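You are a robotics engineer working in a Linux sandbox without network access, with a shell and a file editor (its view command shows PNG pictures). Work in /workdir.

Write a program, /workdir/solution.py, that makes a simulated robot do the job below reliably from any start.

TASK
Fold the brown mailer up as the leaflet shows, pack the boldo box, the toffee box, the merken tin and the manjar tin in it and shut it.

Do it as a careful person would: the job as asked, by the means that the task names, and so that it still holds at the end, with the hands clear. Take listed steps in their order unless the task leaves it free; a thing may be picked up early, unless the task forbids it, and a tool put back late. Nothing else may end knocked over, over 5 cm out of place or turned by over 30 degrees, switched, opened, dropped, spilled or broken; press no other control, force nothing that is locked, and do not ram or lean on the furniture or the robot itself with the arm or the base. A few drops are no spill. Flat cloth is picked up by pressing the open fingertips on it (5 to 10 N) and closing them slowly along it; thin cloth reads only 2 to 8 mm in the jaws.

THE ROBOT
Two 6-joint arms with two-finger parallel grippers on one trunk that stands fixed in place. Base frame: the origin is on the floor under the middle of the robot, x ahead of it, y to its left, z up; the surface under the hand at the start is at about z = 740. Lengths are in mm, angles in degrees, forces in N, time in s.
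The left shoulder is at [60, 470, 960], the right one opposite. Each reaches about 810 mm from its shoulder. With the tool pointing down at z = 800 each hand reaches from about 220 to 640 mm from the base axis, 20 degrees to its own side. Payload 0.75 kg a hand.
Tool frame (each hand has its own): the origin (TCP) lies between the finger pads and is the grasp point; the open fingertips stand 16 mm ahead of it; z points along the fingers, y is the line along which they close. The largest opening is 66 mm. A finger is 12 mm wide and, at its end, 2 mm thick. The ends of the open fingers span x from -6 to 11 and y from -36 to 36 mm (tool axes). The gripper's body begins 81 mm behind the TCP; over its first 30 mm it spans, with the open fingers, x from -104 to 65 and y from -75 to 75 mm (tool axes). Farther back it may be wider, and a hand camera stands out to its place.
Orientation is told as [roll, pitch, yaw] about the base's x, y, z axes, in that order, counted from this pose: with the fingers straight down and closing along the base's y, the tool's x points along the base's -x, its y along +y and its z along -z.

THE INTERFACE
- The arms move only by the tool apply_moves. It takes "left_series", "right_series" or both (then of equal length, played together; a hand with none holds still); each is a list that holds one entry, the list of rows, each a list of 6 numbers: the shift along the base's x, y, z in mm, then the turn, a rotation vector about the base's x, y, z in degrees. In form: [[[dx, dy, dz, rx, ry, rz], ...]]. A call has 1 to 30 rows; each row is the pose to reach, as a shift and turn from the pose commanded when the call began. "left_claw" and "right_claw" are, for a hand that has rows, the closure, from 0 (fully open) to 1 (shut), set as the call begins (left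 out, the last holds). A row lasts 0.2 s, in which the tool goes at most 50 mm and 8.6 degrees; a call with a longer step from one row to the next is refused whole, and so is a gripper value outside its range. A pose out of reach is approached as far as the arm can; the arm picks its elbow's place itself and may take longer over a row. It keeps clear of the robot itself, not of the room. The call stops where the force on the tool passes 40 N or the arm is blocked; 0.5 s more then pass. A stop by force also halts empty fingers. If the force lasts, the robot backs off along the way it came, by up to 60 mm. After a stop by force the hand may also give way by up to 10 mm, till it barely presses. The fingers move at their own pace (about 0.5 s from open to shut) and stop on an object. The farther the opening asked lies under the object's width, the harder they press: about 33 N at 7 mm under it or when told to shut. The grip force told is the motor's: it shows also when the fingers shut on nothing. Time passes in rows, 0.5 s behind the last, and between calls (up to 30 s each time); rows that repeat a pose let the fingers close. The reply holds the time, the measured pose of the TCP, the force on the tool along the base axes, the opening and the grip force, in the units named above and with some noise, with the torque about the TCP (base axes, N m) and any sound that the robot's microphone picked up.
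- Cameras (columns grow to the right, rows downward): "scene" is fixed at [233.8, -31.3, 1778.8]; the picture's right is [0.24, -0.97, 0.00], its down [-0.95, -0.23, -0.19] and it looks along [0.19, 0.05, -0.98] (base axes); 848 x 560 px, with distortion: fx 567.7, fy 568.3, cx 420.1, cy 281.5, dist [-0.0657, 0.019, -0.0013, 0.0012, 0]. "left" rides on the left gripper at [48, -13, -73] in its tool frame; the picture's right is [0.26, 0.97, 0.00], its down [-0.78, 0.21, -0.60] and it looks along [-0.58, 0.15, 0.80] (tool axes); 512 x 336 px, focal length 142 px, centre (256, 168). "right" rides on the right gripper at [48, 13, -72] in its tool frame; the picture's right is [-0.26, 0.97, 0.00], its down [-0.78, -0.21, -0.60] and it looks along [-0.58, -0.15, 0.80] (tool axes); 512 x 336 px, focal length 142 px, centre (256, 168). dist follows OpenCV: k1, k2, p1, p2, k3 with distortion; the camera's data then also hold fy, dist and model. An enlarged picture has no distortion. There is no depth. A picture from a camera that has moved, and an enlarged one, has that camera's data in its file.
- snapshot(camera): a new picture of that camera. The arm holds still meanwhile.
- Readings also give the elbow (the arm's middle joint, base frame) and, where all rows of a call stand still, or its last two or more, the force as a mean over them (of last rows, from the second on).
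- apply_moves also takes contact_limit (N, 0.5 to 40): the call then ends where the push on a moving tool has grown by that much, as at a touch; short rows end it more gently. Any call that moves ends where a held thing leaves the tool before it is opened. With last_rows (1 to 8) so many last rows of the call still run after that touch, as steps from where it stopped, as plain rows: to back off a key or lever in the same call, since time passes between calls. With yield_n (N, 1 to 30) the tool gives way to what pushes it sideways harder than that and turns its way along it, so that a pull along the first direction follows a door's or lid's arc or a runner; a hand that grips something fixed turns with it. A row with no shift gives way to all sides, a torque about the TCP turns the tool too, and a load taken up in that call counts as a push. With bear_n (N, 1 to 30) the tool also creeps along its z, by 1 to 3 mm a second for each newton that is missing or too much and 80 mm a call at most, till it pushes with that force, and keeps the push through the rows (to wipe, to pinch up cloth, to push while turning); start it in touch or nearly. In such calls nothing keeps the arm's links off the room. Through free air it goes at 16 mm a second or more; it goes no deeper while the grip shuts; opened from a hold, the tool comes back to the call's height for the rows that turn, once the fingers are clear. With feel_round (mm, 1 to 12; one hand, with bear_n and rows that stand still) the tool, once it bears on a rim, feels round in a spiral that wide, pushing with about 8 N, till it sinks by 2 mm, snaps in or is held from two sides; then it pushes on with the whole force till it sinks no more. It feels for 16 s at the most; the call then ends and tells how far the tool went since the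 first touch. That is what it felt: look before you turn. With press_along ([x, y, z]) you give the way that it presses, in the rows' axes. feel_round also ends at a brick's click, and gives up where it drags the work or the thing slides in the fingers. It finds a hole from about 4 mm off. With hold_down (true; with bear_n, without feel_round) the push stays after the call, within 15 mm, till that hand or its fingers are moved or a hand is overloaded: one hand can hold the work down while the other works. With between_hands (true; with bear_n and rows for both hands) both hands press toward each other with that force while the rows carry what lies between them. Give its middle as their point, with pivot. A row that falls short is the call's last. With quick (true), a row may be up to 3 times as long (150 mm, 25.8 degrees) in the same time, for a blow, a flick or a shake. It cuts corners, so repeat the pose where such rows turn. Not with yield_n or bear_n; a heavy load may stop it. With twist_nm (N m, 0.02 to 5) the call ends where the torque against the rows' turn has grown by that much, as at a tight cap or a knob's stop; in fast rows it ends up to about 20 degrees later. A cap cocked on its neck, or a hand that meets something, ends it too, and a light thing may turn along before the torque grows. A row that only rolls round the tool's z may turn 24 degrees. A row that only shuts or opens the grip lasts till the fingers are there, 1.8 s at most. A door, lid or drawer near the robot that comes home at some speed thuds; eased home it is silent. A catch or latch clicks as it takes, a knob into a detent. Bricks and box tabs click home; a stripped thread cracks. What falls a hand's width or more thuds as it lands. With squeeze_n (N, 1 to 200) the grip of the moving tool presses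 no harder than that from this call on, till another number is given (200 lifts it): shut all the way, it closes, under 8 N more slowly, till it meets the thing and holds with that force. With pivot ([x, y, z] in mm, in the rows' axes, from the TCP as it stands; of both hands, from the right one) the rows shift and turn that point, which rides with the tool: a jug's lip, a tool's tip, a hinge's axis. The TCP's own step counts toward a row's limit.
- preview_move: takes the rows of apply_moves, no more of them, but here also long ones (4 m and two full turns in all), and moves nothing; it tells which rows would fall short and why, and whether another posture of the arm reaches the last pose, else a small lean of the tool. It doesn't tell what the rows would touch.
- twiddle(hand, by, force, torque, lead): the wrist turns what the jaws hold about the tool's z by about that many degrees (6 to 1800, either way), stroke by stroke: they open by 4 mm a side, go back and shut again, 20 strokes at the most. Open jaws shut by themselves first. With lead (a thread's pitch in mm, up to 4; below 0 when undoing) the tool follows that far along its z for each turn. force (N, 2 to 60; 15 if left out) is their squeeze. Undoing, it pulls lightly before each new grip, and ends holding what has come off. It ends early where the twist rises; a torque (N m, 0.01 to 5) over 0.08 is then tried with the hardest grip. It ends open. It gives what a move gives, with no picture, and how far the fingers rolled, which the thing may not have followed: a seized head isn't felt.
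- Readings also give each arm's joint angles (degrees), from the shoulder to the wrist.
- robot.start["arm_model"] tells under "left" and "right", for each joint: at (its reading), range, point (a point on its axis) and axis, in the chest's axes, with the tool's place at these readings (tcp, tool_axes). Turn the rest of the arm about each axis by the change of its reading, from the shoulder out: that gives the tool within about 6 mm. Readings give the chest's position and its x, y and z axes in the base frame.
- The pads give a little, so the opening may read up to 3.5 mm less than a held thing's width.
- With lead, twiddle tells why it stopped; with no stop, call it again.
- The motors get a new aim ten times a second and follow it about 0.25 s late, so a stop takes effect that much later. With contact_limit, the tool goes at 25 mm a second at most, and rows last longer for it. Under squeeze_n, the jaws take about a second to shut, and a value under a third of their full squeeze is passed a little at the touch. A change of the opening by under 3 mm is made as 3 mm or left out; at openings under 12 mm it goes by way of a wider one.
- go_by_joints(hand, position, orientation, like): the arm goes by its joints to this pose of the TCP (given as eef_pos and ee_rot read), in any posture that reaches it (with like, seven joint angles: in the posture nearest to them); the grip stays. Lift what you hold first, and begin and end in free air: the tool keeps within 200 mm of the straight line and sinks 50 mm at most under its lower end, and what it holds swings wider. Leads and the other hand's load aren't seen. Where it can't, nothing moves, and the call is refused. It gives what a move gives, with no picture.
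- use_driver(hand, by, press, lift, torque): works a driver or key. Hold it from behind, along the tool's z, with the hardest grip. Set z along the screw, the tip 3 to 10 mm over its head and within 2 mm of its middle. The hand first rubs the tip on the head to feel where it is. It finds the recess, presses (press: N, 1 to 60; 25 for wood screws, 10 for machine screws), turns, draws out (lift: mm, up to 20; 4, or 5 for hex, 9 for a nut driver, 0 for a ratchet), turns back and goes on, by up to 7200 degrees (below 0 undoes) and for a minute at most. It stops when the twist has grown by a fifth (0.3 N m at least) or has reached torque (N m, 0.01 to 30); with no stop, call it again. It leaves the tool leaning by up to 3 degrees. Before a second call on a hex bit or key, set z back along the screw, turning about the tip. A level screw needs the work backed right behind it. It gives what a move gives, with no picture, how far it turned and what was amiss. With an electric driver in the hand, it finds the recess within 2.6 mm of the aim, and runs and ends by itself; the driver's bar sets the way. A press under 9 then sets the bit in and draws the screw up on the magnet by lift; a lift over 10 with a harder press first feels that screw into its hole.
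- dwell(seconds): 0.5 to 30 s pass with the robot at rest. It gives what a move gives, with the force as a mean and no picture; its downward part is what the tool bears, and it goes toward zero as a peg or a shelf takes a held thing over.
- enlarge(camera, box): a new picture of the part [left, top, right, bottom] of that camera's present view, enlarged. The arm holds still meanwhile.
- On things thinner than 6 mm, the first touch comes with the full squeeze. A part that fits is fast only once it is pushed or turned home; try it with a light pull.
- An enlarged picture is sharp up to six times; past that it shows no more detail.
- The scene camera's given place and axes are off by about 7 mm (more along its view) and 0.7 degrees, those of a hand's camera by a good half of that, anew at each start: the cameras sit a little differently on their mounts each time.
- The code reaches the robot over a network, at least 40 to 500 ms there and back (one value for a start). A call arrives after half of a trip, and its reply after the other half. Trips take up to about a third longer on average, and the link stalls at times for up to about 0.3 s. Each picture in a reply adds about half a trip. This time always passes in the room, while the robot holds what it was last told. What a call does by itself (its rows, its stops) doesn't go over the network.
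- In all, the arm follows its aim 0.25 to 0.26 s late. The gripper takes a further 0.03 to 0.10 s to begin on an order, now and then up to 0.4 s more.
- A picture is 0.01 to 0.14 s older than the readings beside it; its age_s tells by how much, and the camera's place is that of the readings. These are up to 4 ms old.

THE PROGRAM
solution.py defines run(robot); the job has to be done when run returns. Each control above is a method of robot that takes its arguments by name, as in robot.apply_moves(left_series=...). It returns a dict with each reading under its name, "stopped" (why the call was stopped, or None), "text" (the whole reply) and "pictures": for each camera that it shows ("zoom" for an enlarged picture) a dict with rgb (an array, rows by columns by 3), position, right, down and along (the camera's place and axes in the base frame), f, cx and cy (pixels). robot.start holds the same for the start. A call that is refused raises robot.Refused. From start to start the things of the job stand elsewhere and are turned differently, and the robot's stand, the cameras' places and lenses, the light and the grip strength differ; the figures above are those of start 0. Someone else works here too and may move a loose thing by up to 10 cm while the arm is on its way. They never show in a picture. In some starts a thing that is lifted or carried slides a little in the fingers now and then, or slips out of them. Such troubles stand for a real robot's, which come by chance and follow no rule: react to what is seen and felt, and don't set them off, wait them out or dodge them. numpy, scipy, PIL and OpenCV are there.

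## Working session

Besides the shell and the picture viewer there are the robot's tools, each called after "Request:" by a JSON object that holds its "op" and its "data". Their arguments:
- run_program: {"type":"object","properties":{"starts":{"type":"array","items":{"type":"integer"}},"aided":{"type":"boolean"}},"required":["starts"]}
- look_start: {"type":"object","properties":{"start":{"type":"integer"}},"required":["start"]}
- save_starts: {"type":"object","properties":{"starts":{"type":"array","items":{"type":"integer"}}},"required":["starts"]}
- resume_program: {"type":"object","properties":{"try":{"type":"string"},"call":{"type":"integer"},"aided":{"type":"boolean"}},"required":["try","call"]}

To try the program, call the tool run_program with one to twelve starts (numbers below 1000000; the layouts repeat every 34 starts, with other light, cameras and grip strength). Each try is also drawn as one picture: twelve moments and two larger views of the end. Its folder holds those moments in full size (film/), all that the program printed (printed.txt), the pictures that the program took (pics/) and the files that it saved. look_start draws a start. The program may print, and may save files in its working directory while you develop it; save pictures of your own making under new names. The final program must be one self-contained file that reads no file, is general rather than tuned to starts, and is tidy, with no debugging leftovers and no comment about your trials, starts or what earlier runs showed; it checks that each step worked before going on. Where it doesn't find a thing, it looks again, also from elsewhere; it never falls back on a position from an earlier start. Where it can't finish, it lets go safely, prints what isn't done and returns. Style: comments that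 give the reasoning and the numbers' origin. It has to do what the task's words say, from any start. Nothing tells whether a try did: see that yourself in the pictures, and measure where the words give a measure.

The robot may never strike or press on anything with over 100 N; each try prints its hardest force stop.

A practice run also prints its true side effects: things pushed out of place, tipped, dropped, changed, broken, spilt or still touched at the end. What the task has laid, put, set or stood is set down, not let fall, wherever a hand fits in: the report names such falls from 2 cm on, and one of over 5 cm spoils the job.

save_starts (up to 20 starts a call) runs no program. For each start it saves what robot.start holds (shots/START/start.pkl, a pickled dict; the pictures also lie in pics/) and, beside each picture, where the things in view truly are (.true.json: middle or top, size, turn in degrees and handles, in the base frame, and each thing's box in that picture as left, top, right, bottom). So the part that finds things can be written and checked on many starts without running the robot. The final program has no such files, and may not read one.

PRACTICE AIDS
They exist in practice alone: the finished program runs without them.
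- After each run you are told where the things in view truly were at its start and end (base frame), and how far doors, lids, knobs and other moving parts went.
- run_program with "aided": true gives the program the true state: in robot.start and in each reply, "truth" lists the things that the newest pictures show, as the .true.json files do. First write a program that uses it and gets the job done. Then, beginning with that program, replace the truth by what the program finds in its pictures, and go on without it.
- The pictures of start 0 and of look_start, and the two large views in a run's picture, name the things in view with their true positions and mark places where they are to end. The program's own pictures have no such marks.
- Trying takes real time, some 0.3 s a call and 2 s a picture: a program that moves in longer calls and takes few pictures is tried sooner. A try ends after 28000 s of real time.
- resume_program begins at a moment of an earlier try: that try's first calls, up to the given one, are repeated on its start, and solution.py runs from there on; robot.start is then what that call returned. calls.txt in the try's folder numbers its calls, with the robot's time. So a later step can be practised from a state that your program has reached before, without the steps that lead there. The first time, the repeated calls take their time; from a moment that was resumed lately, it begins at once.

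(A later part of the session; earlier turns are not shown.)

```bash
cd /workdir && wc -l src/*.py && cat src/p5_job.py
```

```text
  366 src/p1_base.py
  164 src/p2_model.py
  279 src/p3_vision.py
   81 src/p4_eyes.py
  753 src/p5_job.py
 1643 total


# ---------------------------------------------------------------- the job

# Where the floor's middle has to lie (x, y, turn, tolerance) for the arms to reach the work without
# meeting the robot's base: for the back wall, the front wall, the ears and side walls, and the lid.
FOR_BACK, FOR_FRONT, FOR_SIDES, FOR_LID = (308, 30, -2, 13), (385, 15, -9, 13), (388, 0, 0, 10), (407, 0, 0, 8)
# The goods wait within these bounds of x and of y to their side; the hands never come low there.
WAITING = (450, 570), (365, 485)
# The fingers need 18 mm beside a side wall, which leaves the goods little room. So each is lowered where
# there is room all round (u, v) and then slid on (u, v), the boldo box pushing the toffee box to the end.
# The last number is how far the hand leans toward the robot to clear the lid.
PACKING = {'toffee box': ((0, 38), (0, 38), 10), 'boldo box': ((0, -20), (0, 12), 10),
           'manjar tin': ((10, -46), (27, -46), 25), 'merken tin': ((-27, -45), (-25, -45), 0)}
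WALL = {1: 'back', -1: 'front'}
SET_TIME = 29       # a crease keeps 0.6 of its widest fold when held this long, and 0.5 if let go at once


def finger(point, R, width, toward):
    """The tip that puts the end of one finger, the one on the side toward, at the point."""
    return point - R[:, 1] * np.sign(R[:, 1] @ toward) * width / 2


def ray(out, angle):
    """The direction that rises by the angle from the level direction out."""
    return np.cos(np.radians(angle)) * out + np.sin(np.radians(angle)) * Z


def corner(R, direction):
    """How far the shut fingertips' corner (14 by 4 mm) stands out from their middle in that direction."""
    return 7 * abs(direction @ R[:, 0]) + 2 * abs(direction @ R[:, 1])


def side_tool(m, s, tilt, lead):
    """Jaws that close across the side wall, camera to the back; the hand leans out by tilt and to the front by lead."""
    return rot(m.along(1, 0), -s * tilt) @ rot(m.along(0, 1), -lead) @ tool(m.yaw, 0, 180)


def ramp(x, points, values):
    return float(np.interp(x, points, values))


class Job:
    """In the methods, s is the side (1 left, -1 right) and e the end (1 back, -1 front)."""

    def __init__(self, robot):
        self.rig = Rig(robot)
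        self.eyes = Eyes(self.rig)
        self.mailer = None
        self.goods = {}
        self.holding = False            # whether the working hand has a good
        self.tabs = {1: 0, -1: 0}       # of each side wall, how many have clicked
        self.working = 'left'

    def go(self, hand, way, speed=100, jaws=None, **options):
        self.working = hand
        self.rig.move({hand: way}, speed, jaws, **options)

    # ------------------------------------------------------------ looking

    def look(self, folds=None, busy=None):
        """Measure the mailer, with the hands that aren't busy parked and pointing at it. folds are
        the changes that are expected."""
        hands = [hand for hand in HANDS if hand != busy]
        for hand in hands:
            arm = self.rig.arm[hand]
            wrist = arm.true(arm.parked)[0] - DOWN @ arm.wrist
            x, y, z = self.mailer.at(15, 0, 50) - wrist
            R = tool(np.degrees(np.arctan2(y, x)), np.degrees(np.arctan2(np.hypot(x, y), -z)), -90 * SIDE[hand])
            self.rig.park(hand)
            self.rig.swing(hand, arm.posture(wrist + R @ arm.wrist, R, False))
        self.mailer = self.eyes.measure([*hands, 'scene'], self.mailer, folds or {})

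    def locate_blank(self):
        """Find the blank with the scene camera, with the arms out to the sides or else raised."""
        for x, y, z in ((250, 560, 1000), (400, 640, 900), (300, 330, 1150)):
            for hand, s in SIDE.items():
                self.rig.swing(hand, self.rig.arm[hand].posture(vec(x, s * y, z), DOWN, False))
            view = self.eyes.view('scene')
            self.mailer = find_blank(view)
            if self.mailer:
                self.eyes.scene, self.eyes.card['scene'] = view.pose, view.card
                return view
        raise Failed('the flat mailer is not to be seen')

    def calibrate(self, thorough):
        """Calibrate the arms on the blank, in postures like those of the work."""
        # Heading, tilt and spin of the left hand, its wrist's way, the point (u, v) it aims at, and from how far.
        rough = [(-90, 0, -90, 0, 110, 110, 190), (-60, 25, -90, 0, 60, 60, 180), (-100, 35, 0, 0, 90, 100, 170),
                 (-20, 15, 0, 0, 150, 130, 150), (-90, 15, 90, 0, 100, 140, 140)]
        fine = [(-88, 45, -90, 0, 50, -20, 280), (-90, 15, 180, 0, 40, 130, 140), (-90, 0, 90, 0, 70, 100, 130),
                (-115, 48, 90, 0, 130, 90, 150), (-70, 50, 90, 0, 60, 70, 150), (-105, 60, 0, 0, 170, 30, 220),
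                (-90, 22, 0, 0, 110, 20, 200), (-90, 5, -90, 0, 170, 190, 150),
                (-90, 10, 90, 1, 70, 170, 120), (-95, 50, 90, 1, 70, 90, 160), (-120, 35, 180, 1, 60, 110, 150)]
        m = self.mailer
        for hand, s in SIDE.items():
            poses = []
            for heading, tilt, spin, flipped, u, v, far in fine if thorough else rough:
                R = tool(s * heading, tilt, s * spin)
                poses.append((m.at(u, s * v) - far * R[:, 2], R, bool(flipped)))
            self.eyes.calibrate(hand, m, poses)
        # Reach and the base's place go by the arms' readings, so the frame is shifted to agree with those.
        middle = {arm: arm.posture(vec(350, 100 * SIDE[hand], 780), DOWN, False) for hand, arm in self.rig.arm.items()}
        shift = np.mean([arm.true(q)[0] - arm.chain(q)[0] for arm, q in middle.items()], 0)[:2]
        for arm in self.rig.arm.values():
            arm.correct(arm.fix - np.r_[np.zeros(17), shift, np.zeros(4)])
        self.mailer = Mailer(m.origin - (*shift, 0), m.yaw)
        self.eyes.scene = (self.eyes.scene[0] - (*shift, 0), self.eyes.scene[1])
        self.eyes.place_scene(self.mailer)

    def until(self, what, done, step, folds, place=None, tries=4):
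        """Do a step, with the mailer at its place, till it is seen to be done. folds are the changes
        expected of it; None if it has nothing to do with the mailer."""
        for _ in range(tries):
            if done():
                return
            if place:
                self.bring(place)
            try:
                step()
            except Failed as trouble:
                print(f'{what}: {trouble}; looking again')
                self.let_go()
            if folds is not None:
                self.look(folds)
        if not done():
            raise Failed(f'{what} did not work in {tries} tries')

    def fold(self, name, least, step, folds, place):
        self.until(f'folding the {name}', lambda: self.mailer.folds[name] > least, step, folds, place)

    def let_go(self):
        """Set down what is carried, take the push off both hands, open them a little and draw them
        back, the working one first."""
        for hand in sorted(HANDS, key=lambda hand: hand != self.working):
            arm = self.rig.arm[hand]
            while self.holding and arm.width > 15 and arm.aim[0][2] > max(TABLE + 8, arm.tip[2] - 6):
                self.go(hand, [(arm.aim[0] - 8 * Z, None)], 40)
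            self.holding = False
            if np.abs(arm.aim_q - arm.parked)[:3].max() > 8 and arm.tip[2] < TABLE + 250 and abs(arm.tip[1]) < 520:
                self.go(hand, [(arm.tip, arm.R)], jaws=arm.width + 16, hold=3)
                self.go(hand, [(arm.tip - 40 * arm.R[:, 2] + 50 * Z, None)], 80)
                self.rig.park(hand)

    # ------------------------------------------------------------ the goods

    def search(self, name):
        """Look for a good with the scene camera, then with the hands' cameras from above."""
        found = self.eyes.good('scene', name)
        first = 1 if 'box' in name else -1
        for s, x, y in [(s, x, y) for s in (first, -first) for x, y in ((450, 300), (560, 330), (330, 300), (450, 130), (420, 450))]:
            if found:
                break
            R = tool(0, ramp(x, (400, 560), (0, 25)))
            self.rig.approach(HAND[s], [(vec(x, s * y, TABLE) - 250 * R[:, 2], R)], OPEN)
            found = self.eyes.good(HAND[s], name)
            self.rig.park(HAND[s])
        if not found:
            raise Failed(f'the {name} is not to be seen')
        self.goods[name] = found

    def grasp(self, good, hand, leads, yaw):
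        """A pose in reach that takes the good by its width, 14 mm under its top, and the hand's heading.
        Of those that lean least, the one is taken that needs the least turn to the heading yaw (the left
        hand's; the right one's is its mirror image)."""
        arm, yaw = self.rig.arm[hand], SIDE[hand] * yaw
        tip = good.centre + (good.height / 2 - 14) * Z
        headings = yaw + np.arange(-180, 180, 20) if good.round else good.yaw + vec(0, 180)
        for roll, lead in [(roll, lead) for roll in (0, 10, -10, 18, -18) for lead in leads]:
            for heading in sorted(headings, key=lambda a: abs((a - yaw + 180) % 360 - 180)):
                R = side_tool(Mailer(tip, heading), 1, roll, lead)
                if all(arm.posture(tip + back, R, False) is not None for back in (12 * R[:, 2], 90 * Z)):
                    return tip, R, heading
        raise Failed(f'the {good.name} lies out of reach')

    def pick(self, name, leads, yaw):
        """Take a good, after a last look from above it. Returns the hand and its heading."""
        for _ in range(6):
            good = self.goods[name]
            hand = HAND[1 if good.centre[1] > 0 else -1]
            arm = self.rig.arm[hand]
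            tip, R, _ = self.grasp(good, hand, leads, yaw)
            self.rig.approach(hand, [(tip + 90 * Z, R), (tip + 70 * Z, R)], OPEN)
            seen = self.eyes.good(hand, name)
            if not seen:
                self.rig.park(hand)
                self.search(name)
                continue
            self.goods[name] = seen
            tip, Q, heading = self.grasp(seen, hand, leads, yaw)
            if np.linalg.norm(seen.centre - good.centre) > 25 or np.linalg.norm(rvec(Q @ R.T)) > 30:
                continue
            self.go(hand, [(tip + 32 * Z, Q)], 120, free=True)
            self.go(hand, [(tip, Q)], 80)
            if np.linalg.norm(arm.tip - tip) < 7:
                self.go(hand, [(tip, Q)], jaws=0, hold=5)
                self.holding = abs(arm.width - seen.width + 1.5) < 4
                if self.holding:
                    return hand, heading
            self.go(hand, [(arm.tip, None)], jaws=OPEN, hold=3)
            self.go(hand, [(tip + 70 * Z, None)])
        raise Failed(f'the {name} could not be taken')

    def carry(self, hand, way, speed=150, **options):
        width = self.rig.arm[hand].width
        self.go(hand, way, speed, carrying=True, **options)
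        if self.rig.arm[hand].width < width - 6:
            raise Failed('it has slipped out')

    def set_down(self, hand, tip, R):
        """Lower the good till it stands, open just enough to free it, and rise."""
        arm = self.rig.arm[hand]
        self.carry(hand, [(tip, R), (tip, R, -3 * Z)], 60)
        self.holding = False
        self.go(hand, [(arm.tip, None)], jaws=arm.width + 8, hold=4)
        self.go(hand, [(arm.tip + 75 * Z, R)], 120)

    def put_aside(self, name):
        """Set a good on the nearest waiting place that leaves room for the fingers (100 mm to the next
        good). It is carried just over the others' tops."""
        hand, _ = self.pick(name, (0, 12, -12, 24, -24, 34, -34), 180)
        s, good, (tip, R) = SIDE[hand], self.goods[name], self.rig.arm[hand].aim
        others = [other.centre[:2] for other in self.goods.values() if other is not good]
        spots = [vec(x, s * y, tip[2]) for x in np.linspace(*WAITING[0], 5) for y in np.linspace(*WAITING[1], 5)]
        goal = max((p for p in spots if self.rig.arm[hand].posture(p + 75 * Z, R, False) is not None), default=spots[0],
                   key=lambda p: min(100, *np.linalg.norm(others - p[:2], axis=1)) - 0.01 * np.linalg.norm(p[:2] - (470, s * 380)))
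        self.carry(hand, [(tip + 38 * Z, R), (goal + 38 * Z, R)])
        self.set_down(hand, goal, R)
        self.goods[name] = Good(name, (*goal[:2], good.centre[2]), good.yaw, good.order)
        self.rig.park(hand)

    def waits(self, name):
        x, y, _ = self.goods[name].centre
        return all(low - 5 < value < high + 5 for value, (low, high) in zip((x, abs(y)), WAITING))

    def make_room(self):
        for name in GOODS:
            if name not in self.goods:
                self.search(name)
        for name in GOODS:
            self.until(f'putting the {name} aside', lambda: self.waits(name), lambda: self.put_aside(name), None, tries=5)

    def pack(self, name):
        """The wrist can roll only one way round to the box, so the turn is made in two halves."""
        (u, v), final, lead = PACKING[name]
        m = self.mailer
        hand, heading = self.pick(name, (lead,), 30 if self.goods[name].round else 90)
        arm, s = self.rig.arm[hand], SIDE[hand]
        tip, R = arm.aim
        half = rot(Z, (m.yaw - s * ((s * heading + 60) % 360 - 60)) / 2)
        z, Q = CARD + tip[2] - TABLE, half @ half @ R
        beside = m.at(-15, s * 185, z + 35)
        way = [(tip + 38 * Z, R), ((tip + 38 * Z + beside) / 2, half @ R), (beside, Q), (beside + 33 * Z, Q), (m.at(u, v, z + 68), Q)]
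        self.carry(hand, way)
        # If it lands on something, the places round about are tried, and then others along the box.
        for du, dv in [(0, 0), (0, -7), (0, 7), (-6, 0), (6, 0)] + [(0, other - v) for other in (-46, -15, 15, 46)]:
            self.carry(hand, [(m.at(u + du, v + dv, z + 38), Q)], free=True)
            self.rig.settle(hand, 1.2)
            self.carry(hand, [(m.at(u + du, v + dv, z + 2), Q)], 50)
            if arm.tip[2] < TABLE + z + 11:
                goal = m.at(*(final if abs(dv) < 8 else (u, v + dv)), z)
                self.carry(hand, [(goal + 2 * Z, Q)], 40)
                self.set_down(hand, goal, Q)
                return self.go(hand, [(beside + 60 * Z, Q)], 150)
            self.carry(hand, [(m.at(u + du, v + dv, z + 38), Q)])
        self.carry(hand, way[::-1])
        raise Failed('there is no room for it')

    # ------------------------------------------------------------ holding and moving the mailer

    def pin(self, s, u, v, force, tilt=20):
        """Press the floor onto the table with the shut fingertips."""
        m, hand = self.mailer, HAND[s]
        R = tool(m.yaw - 90 * s, tilt, 180)
        self.rig.approach(hand, [(m.at(u, s * (v + 30), 110), R), (m.at(u, s * v, 15), R)], 0)
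        self.go(hand, [(m.at(u, s * v, CARD + corner(R, Z)), R), (None, None, -force * Z)], 60)

    def unpin(self, s):
        tip, R = self.rig.arm[HAND[s]].aim
        self.go(HAND[s], [(tip, R), (tip - 120 * R[:, 2], R)], 120)
< truncated lines 288-492 >
...lies flat. Once the wall is up,
        no finger could start these creases."""
        m, hand, out = self.mailer, HAND[s], self.mailer.along(0, s)
        crease, length = m.at(-15, s * TOP, CARD / 2), INNER_END - TOP

        def pose(angle, back=0):
            under = max(angle, 69)
            tip = crease + length * ray(out, angle) - ramp(angle, (70, 150), (21, 10)) * ray(out, under) - 3 * ray(out, under + 90)
            return tip + back * out, side_tool(m, s, ramp(angle, (70, 150), (44, 25)), 0)

        self.pin(-s, -22, 38, 14, 22)
        way = [(pose(24, 45)[0] + 25 * Z, pose(24)[1]), pose(24, 20)]
        if m.folds[f'{hand} top'] + m.folds[f'{hand} inner'] < 20:
            self.lift_edge(hand, side_tool(m, s, 12, -4), True, crease, out, length, 65, (8, 3))
        else:
            self.rig.approach(hand, [(way[0][0] + 70 * Z, way[0][1])], 0, True)
        self.go(hand, way, 80, 0, free=True)
        self.go(hand, [pose(angle) for angle in np.linspace(24, 150, 19)], 50)
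        self.rig.wait(10)
        self.go(hand, [pose(angle) for angle in np.linspace(150, 75, 7)] + [pose(75, 25), (pose(75, 45)[0] + 50 * Z, None)], 80)
        self.unpin(-s)

    def crease_outer(self, s):
        """Take the standing inner wall by its faces and lift the outer wall by it, to leave that sloping.
        At a lean of 27 degrees the hand comes near the other one."""
        m, hand, out = self.mailer, HAND[s], self.mailer.along(0, s)
        outer, top, inner = (f'{hand} {name}' for name in ('outer', 'top', 'inner'))
        start, bent = m.folds[outer], m.folds[top] + m.folds[inner]

        def pose(angle, force=0, back=0):
            tilt = max(-27, 90 - angle - bent)
            k, R = m.but({outer: angle, top: 90 - tilt - angle, inner: 0}), side_tool(m, s, tilt, 0)
            return k.on(inner, -15, s * (TOP + 32)) - back * R[:, 2], R, force * ray(out, angle + 90)

        self.pin(-s, -22, 38, 14, 22)
        self.rig.approach(hand, [pose(start, 0, 100), pose(start, 0, 45)], 40)
        self.go(hand, [pose(start)], 80, free=True)
        self.go(hand, [pose(start)], jaws=0, hold=4)
        self.go(hand, [pose(angle, 5) for angle in np.linspace(start, 52, 9)], 40)
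        self.rig.wait(20)
        self.go(hand, [pose(angle) for angle in np.linspace(52, 31, 4)], 40)
        self.release(hand, 30, [-50 * pose(31)[1][:, 2], 90 * Z])
        self.unpin(-s)

    def stands(self, s):
        """A side wall stays upright only on its tabs."""
        return self.mailer.folds[f'{HAND[s]} outer'] > 82

    def right_walls(self, s):
        """Press on both ears of one side: that holds the box and draws the front and back walls upright."""
        m, hand = self.mailer, HAND[s]
        R = tool(m.yaw - 90 * s, 46)

        def pose(share, up=0, force=0):
            k = m.but({wall: m.folds[wall] + share * (95 - m.folds[wall]) for wall in WALL.values()})
            a, b = (k.on(f'{hand} {wall} ear', e * 107, s * (EAR + 34)) for e, wall in WALL.items())
            tip = (a + b) / 2 + up * Z + 6 * R[:, 2] + 9.3 * R[:, 0] * np.sign(R[2, 0])
            return (tip, R, -force * Z), np.linalg.norm(a - b) - 2

        self.rig.approach(hand, [pose(0, 70)[0], pose(0, 12)[0]], pose(0)[1])
        self.go(hand, [pose(0)[0], pose(0, 0, 14)[0]], 40)
        for share in (1 / 3, 2 / 3, 1):
            way, jaws = pose(share, 0, 14)
            self.go(hand, [way], 40, jaws, hold=3)

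    def insist(self, hand, way, along, within, **options):
        """Follow a way, then push harder along one direction, 16 N at most, till the tip is at its end."""
        arm = self.rig.arm[hand]
        self.go(hand, way, 40, **options)
        for _ in range(3):
            miss = along * (along @ (arm.aim[0] - arm.tip))
            if np.linalg.norm(miss) > within:
                push = arm.push + miss       # the arm gives by about 1 mm per N
                self.go(hand, [(None, None, push * min(1, 16 / np.linalg.norm(push)))], 40)

    def latch(self, s):
        """One finger stands the outer wall up, the other rolls the inner wall down over the ears; the
        jaws shut on both and push till the two tabs have clicked."""
        m, hand, out, outer = self.mailer, HAND[s], self.mailer.along(0, s), f'{HAND[s]} outer'
        arm, start, clicks = self.rig.arm[hand], m.folds[outer], self.rig.clicks

        def pad(point, tilt, width, push=0 * Z):
            R = side_tool(m, s, tilt, -16)
            return finger(point, R, width, out), R, push

        def arc(angle, depth=16, off=0):
            point = m.but({outer: angle}).on(outer, -35, s * (TOP - depth), -CARD / 2 - off)
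            return pad(point, ramp(angle, (45, 88), (52, 35)), 44, -ramp(angle, (start, 85), (0, 3)) * out)

        def down(depth):
            return m.at(-35, s * (OUTER + CARD / 2 + ramp(depth, (20, 40), (1, 0))), CARD / 2 + TOP - OUTER - depth)

        # Upright, the wrist comes near its stop.
        lean = next((tilt for tilt in (-1, 1, 3, 5) if arm.posture(*pad(down(46), tilt, 24)[:2], True) is not None), 7)
        (self.hold_wall if self.stands(-s) else self.right_walls)(-s)
        if self.stands(s):
            self.rig.approach(hand, [pad(down(-70), 12, 34), pad(down(-15), 8, 34)], 34, True)
        else:
            self.tabs[s] = 0
            tip, R, _ = arc(start, 0, 8)
            self.rig.approach(hand, [(tip + 50 * out + 70 * Z, R), (tip + 42 * out + 8 * Z, R), (tip + 20 * out + 5 * Z, R)], 44, True)
            self.go(hand, [arc(start, 0, 6), arc(start, 17, 4)], 40)
            self.insist(hand, [arc(angle) for angle in np.linspace(start, 89, 8)], out, 1.5)
            self.insist(hand, [pad(down(20), lean + 9, 44, out * (out @ arm.push))], out, 0.8)
            self.go(hand, [pad(down(34), lean + 4, 40)], 40, 40, hold=2)
        self.insist(hand, [pad(down(46), lean, 34)], Z, 2, jaws=34, hold=2)
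        self.go(hand, [pad(down(46), lean, 24)], 40, 24, hold=3)
        self.go(hand, [pad(down(46), lean, 9)], 40, 0, hold=16)
        for force in (12, 18, 24, 28):
            if self.tabs[s] + self.rig.clicks - clicks < 2:
                self.go(hand, [(None, None, -force * Z)], 40, hold=10)
        self.go(hand, [(arm.tip, arm.R)], 40, arm.width + 16, hold=3)
        self.go(hand, [(arm.tip + 60 * Z, side_tool(m, s, lean + 3, -16)), (arm.tip + m.along(-20, 20 * s, 100), side_tool(m, s, 15, -16))], 60)
        self.tabs[s] += self.rig.clicks - clicks
        if self.stands(-s):
            self.release(HAND[-s], 30, [100 * Z])
        else:
            other = self.rig.arm[HAND[-s]]
            self.go(HAND[-s], [(other.tip, other.R), (other.tip - 25 * out + 12 * Z, None), (other.tip - 90 * out + 60 * Z, None)], 60)

    # ------------------------------------------------------------ the lid

    def on_tuck(self, s, folds, back=0):
        """The pose in which the hand of side s has the tuck by its faces, near the crease."""
        k = self.mailer.but(folds)
        R = rot(k.along(0, -1), k.folds['back'] + k.folds['lid'] + k.folds['tuck'] - 90) @ tool(k.yaw - 90 * s, 17)
        return k.on('tuck', TUCK + 14, s * 35) - back * R[:, 2], R

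    def hold_tuck(self, s):
        hand, out, (tip, R) = HAND[s], self.mailer.along(0, s), self.on_tuck(s, {})
        self.rig.approach(hand, [(tip - 20 * R[:, 2] + 130 * out, R), (tip - 12 * R[:, 2] + 75 * out, R)], 36)
        self.go(hand, [(tip, R)], 80, free=True)
        self.rig.settle(hand)
        self.go(hand, [(tip, R)], jaws=0, hold=4)
        self.go(hand, [(tip, R, -8 * Z)])

    def bend_tuck(self):
        """Crease the tuck, then bring the lid forward by it, so that it is left leaning over the box."""
        def pose(lid, tuck, force):
            return *self.on_tuck(1, {'lid': lid, 'tuck': tuck}), -force * Z

        m = self.mailer
        self.hold_tuck(1)
        self.go('left', [pose(m.folds['lid'], tuck, 8) for tuck in np.linspace(m.folds['tuck'], 105, 13)], 60)
        self.rig.wait(10)
        self.go('left', [pose(lid, 105 - lid * 54 / 42, 10) for lid in np.linspace(m.folds['lid'], 42, 10)], 50)
        self.rig.wait(10)
        self.go('left', [pose(lid, 51, 5) for lid in np.linspace(42, 25, 4)], 50)
        back = -55 * self.rig.arm['left'].R[:, 2]
        self.release('left', 36, [back, back + m.along(0, 130)])

    def shut(self):
        """The right hand straddles the lid's front crease: one finger bends the tuck in while the other
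        brings the lid down. The left hand stops the box from behind."""
        m, backward = self.mailer, self.mailer.along(1, 0)
        lid0, tuck0 = m.folds['lid'], m.folds['tuck']

        def axes(pitch):
            return rot(m.along(0, -1), pitch) @ tool(m.yaw + 90, 22)

        def straddle(lid, tuck, pitch=None, off=0, reach=30):
            k = m.but({'lid': lid, 'tuck': tuck})
            outside, upside = (-k.frame(name)[0][:, 2] for name in ('tuck', 'lid'))
            point = k.on('tuck', TUCK + reach, 8, -CARD / 2) + off * outside
            if pitch is None:       # so that the rear finger lies on the lid
                pitch = lid - 90 + np.degrees(np.arcsin((k.on('lid', TUCK, 8, -CARD / 2 - 2.5) - point) @ upside / 52))
            R = axes(pitch)
            # The creases resist with 5 N mm per degree till they yield, the tuck's at 230 N mm.
            on_tuck = min(5 * (tuck - tuck0), 230) / 30
            on_lid = max(0, min(5.5 * (lid - lid0), 2.7 * lid) - on_tuck * (30 + (TUCK - LID) * np.cos(np.radians(tuck)))) / 58
            return finger(point + 7 * abs(outside @ R[:, 0]) * outside, R, 52, -backward), R, -on_tuck * outside - on_lid * upside

        def press(lid, force, reach, pitch, up=0):
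            R = axes(pitch)
            return finger(m.but({'lid': lid}).on('lid', LID + reach, 8, -CARD / 2) + (2.5 + up) * Z, R, OPEN, backward), R, -force * Z

        def follow(way, stopped=True, jaws=None):
            """A millimetre at the fingers is a degree at the lid, so each miss is made up for, 14 mm at most."""
            for _ in range(3):
                ways = {'right': [(tip + bias, R, push) for tip, R, push in way]}
                if stopped:
                    ways['left'] = [(stop, Q, -max(0, push @ backward - 1.5) * backward) for _, _, push in way]
                self.rig.move(ways, 30, jaws)
                way, miss = way[-1:], way[-1][0] - self.rig.arm['right'].tip
                if np.linalg.norm(miss) < 2.5:
                    break
                bias[:] = (bias + 0.7 * miss) / max(1, np.linalg.norm(bias + 0.7 * miss) / 14)

        low, bias = max(46, lid0 - 4), np.zeros(3)
        tip, R, _ = straddle(lid0, tuck0, 0, 10)
        self.rig.approach('right', [(tip + m.along(-20, -70, 25), R), (tip, R)], 52)
        self.rig.settle('right')
        follow([straddle(lid0 + share * (low - lid0), tuck0 + 15 * share, 0) for share in np.linspace(0, 1, 5)], False)
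        stop, Q = m.at(FRONT + 12.4, 12, 48), rot(m.along(0, 1), 20) @ tool(m.yaw - 90, 44, -90)
        away = stop + m.along(20, 120, 100)
        self.rig.approach('left', [(away, Q), (stop + 12 * backward, Q)], 0)
        self.rig.settle('left')
        self.go('left', [(stop, Q)], 30)
        for steps in (((low, tuck0 + 22, -4), (low, 90, -8)), ((low + 1, 100), (low + 4, 114)), ((56, 114), (61, 114)), ((69, 107),), ((75, 103, None, 0, 22),)):
            follow([straddle(*step) for step in steps])
        self.rig.move({'right': [press(76, 4, 58, 5)], 'left': [(stop, Q)]}, 30, OPEN)
        self.go('left', [(stop + 8 * backward, None), (away, None)])
        self.rig.park('left')
        self.go('right', [press(82, 5, 62, 0), press(90, 8, 66, -8), press(90, 15, 66, -8)], 30)
        self.rig.wait(30)
        self.go('right', [press(90, 0, 66, -8), press(90, 0, 66, -8, 80), (press(90, 0, 66, -8, 110)[0] + m.along(0, -120), None)], 60)

    # ------------------------------------------------------------ all of it

    def prepare(self):
        view = self.locate_blank()
        for name in GOODS:
            found, miss = find_good(view, name, view.card)
            if miss < 3.5:
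                self.goods[name] = found
        self.calibrate(False)
        self.make_room()
        self.look()
        self.bring(FOR_BACK)
        self.calibrate(True)
        self.look()

    def end_wall(self, e):
        place, ear = FOR_BACK if e > 0 else FOR_FRONT, f'left {WALL[e]} ear'
        self.fold(ear, 12, lambda: self.lift_ear(e), {ear: 22}, place)
        self.fold(WALL[e], 62, lambda: self.raise_wall(e), {WALL[e]: 77, ear: 20}, place)

    def ears(self, s):
        names = [f'{HAND[s]} {wall} ear' for wall in WALL.values()]
        self.until(f'folding the {HAND[s]} ears', lambda: min(self.mailer.folds[name] for name in names) > 68,
                   lambda: self.push_ears(s), dict.fromkeys(names, 83) | dict.fromkeys(WALL.values(), 74), FOR_SIDES)

    def side_wall(self, s):
        outer, top, inner = (f'{HAND[s]} {name}' for name in ('outer', 'top', 'inner'))
        self.until(f'folding the {inner} wall', lambda: self.mailer.folds[top] + self.mailer.folds[inner] > 70,
                   lambda: self.crease_top(s), {top: 80, inner: 3}, FOR_SIDES)
        self.fold(outer, 20, lambda: self.crease_outer(s), {outer: 30, top: 75}, FOR_SIDES)
        upright = {outer: 90, top: 81, inner: 98} | {f'{HAND[s]} {wall} ear': 89 for wall in WALL.values()} | dict.fromkeys(WALL.values(), 88)
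        self.until(f'latching the {HAND[s]} wall', lambda: self.stands(s) and self.tabs[s] > 1, lambda: self.latch(s), upright, FOR_SIDES)

    def steps(self):
        yield 'making room', self.prepare
        for e, wall in WALL.items():
            yield f'the {wall} wall', lambda: self.end_wall(e)
        for s, hand in HAND.items():
            yield f'the {hand} ears', lambda: self.ears(s)
        for s, hand in HAND.items():
            yield f'the {hand} wall', lambda: self.side_wall(s)
        for name in PACKING:
            yield f'packing the {name}', lambda: self.until(f'packing the {name}', lambda: name in self.eyes.packed, lambda: self.pack(name), {}, FOR_LID)
        for s, hand in HAND.items():
            yield f'the {hand} wing', lambda: self.fold(f'{hand} wing', 80, lambda: self.push_wing(s), {f'{hand} wing': 91}, FOR_LID)
        yield 'the tuck', lambda: self.fold('tuck', 40, self.bend_tuck, {'tuck': 55, 'lid': 23}, FOR_LID)
        yield 'shutting the lid', lambda: self.fold('lid', 86, self.shut, {'lid': 91, 'tuck': 90}, None)


def run(robot):
    job = Job(robot)
    for what, step in job.steps():
        try:
            step()
        except (Failed, robot.Refused) as trouble:
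            print(f'Not done: {what}, and all after it ({trouble}).')
            try:
                job.let_go()
            except (Failed, robot.Refused):
                print('The hands could not be drawn back.')
            return
    print('The mailer is folded, packed and shut.')
```

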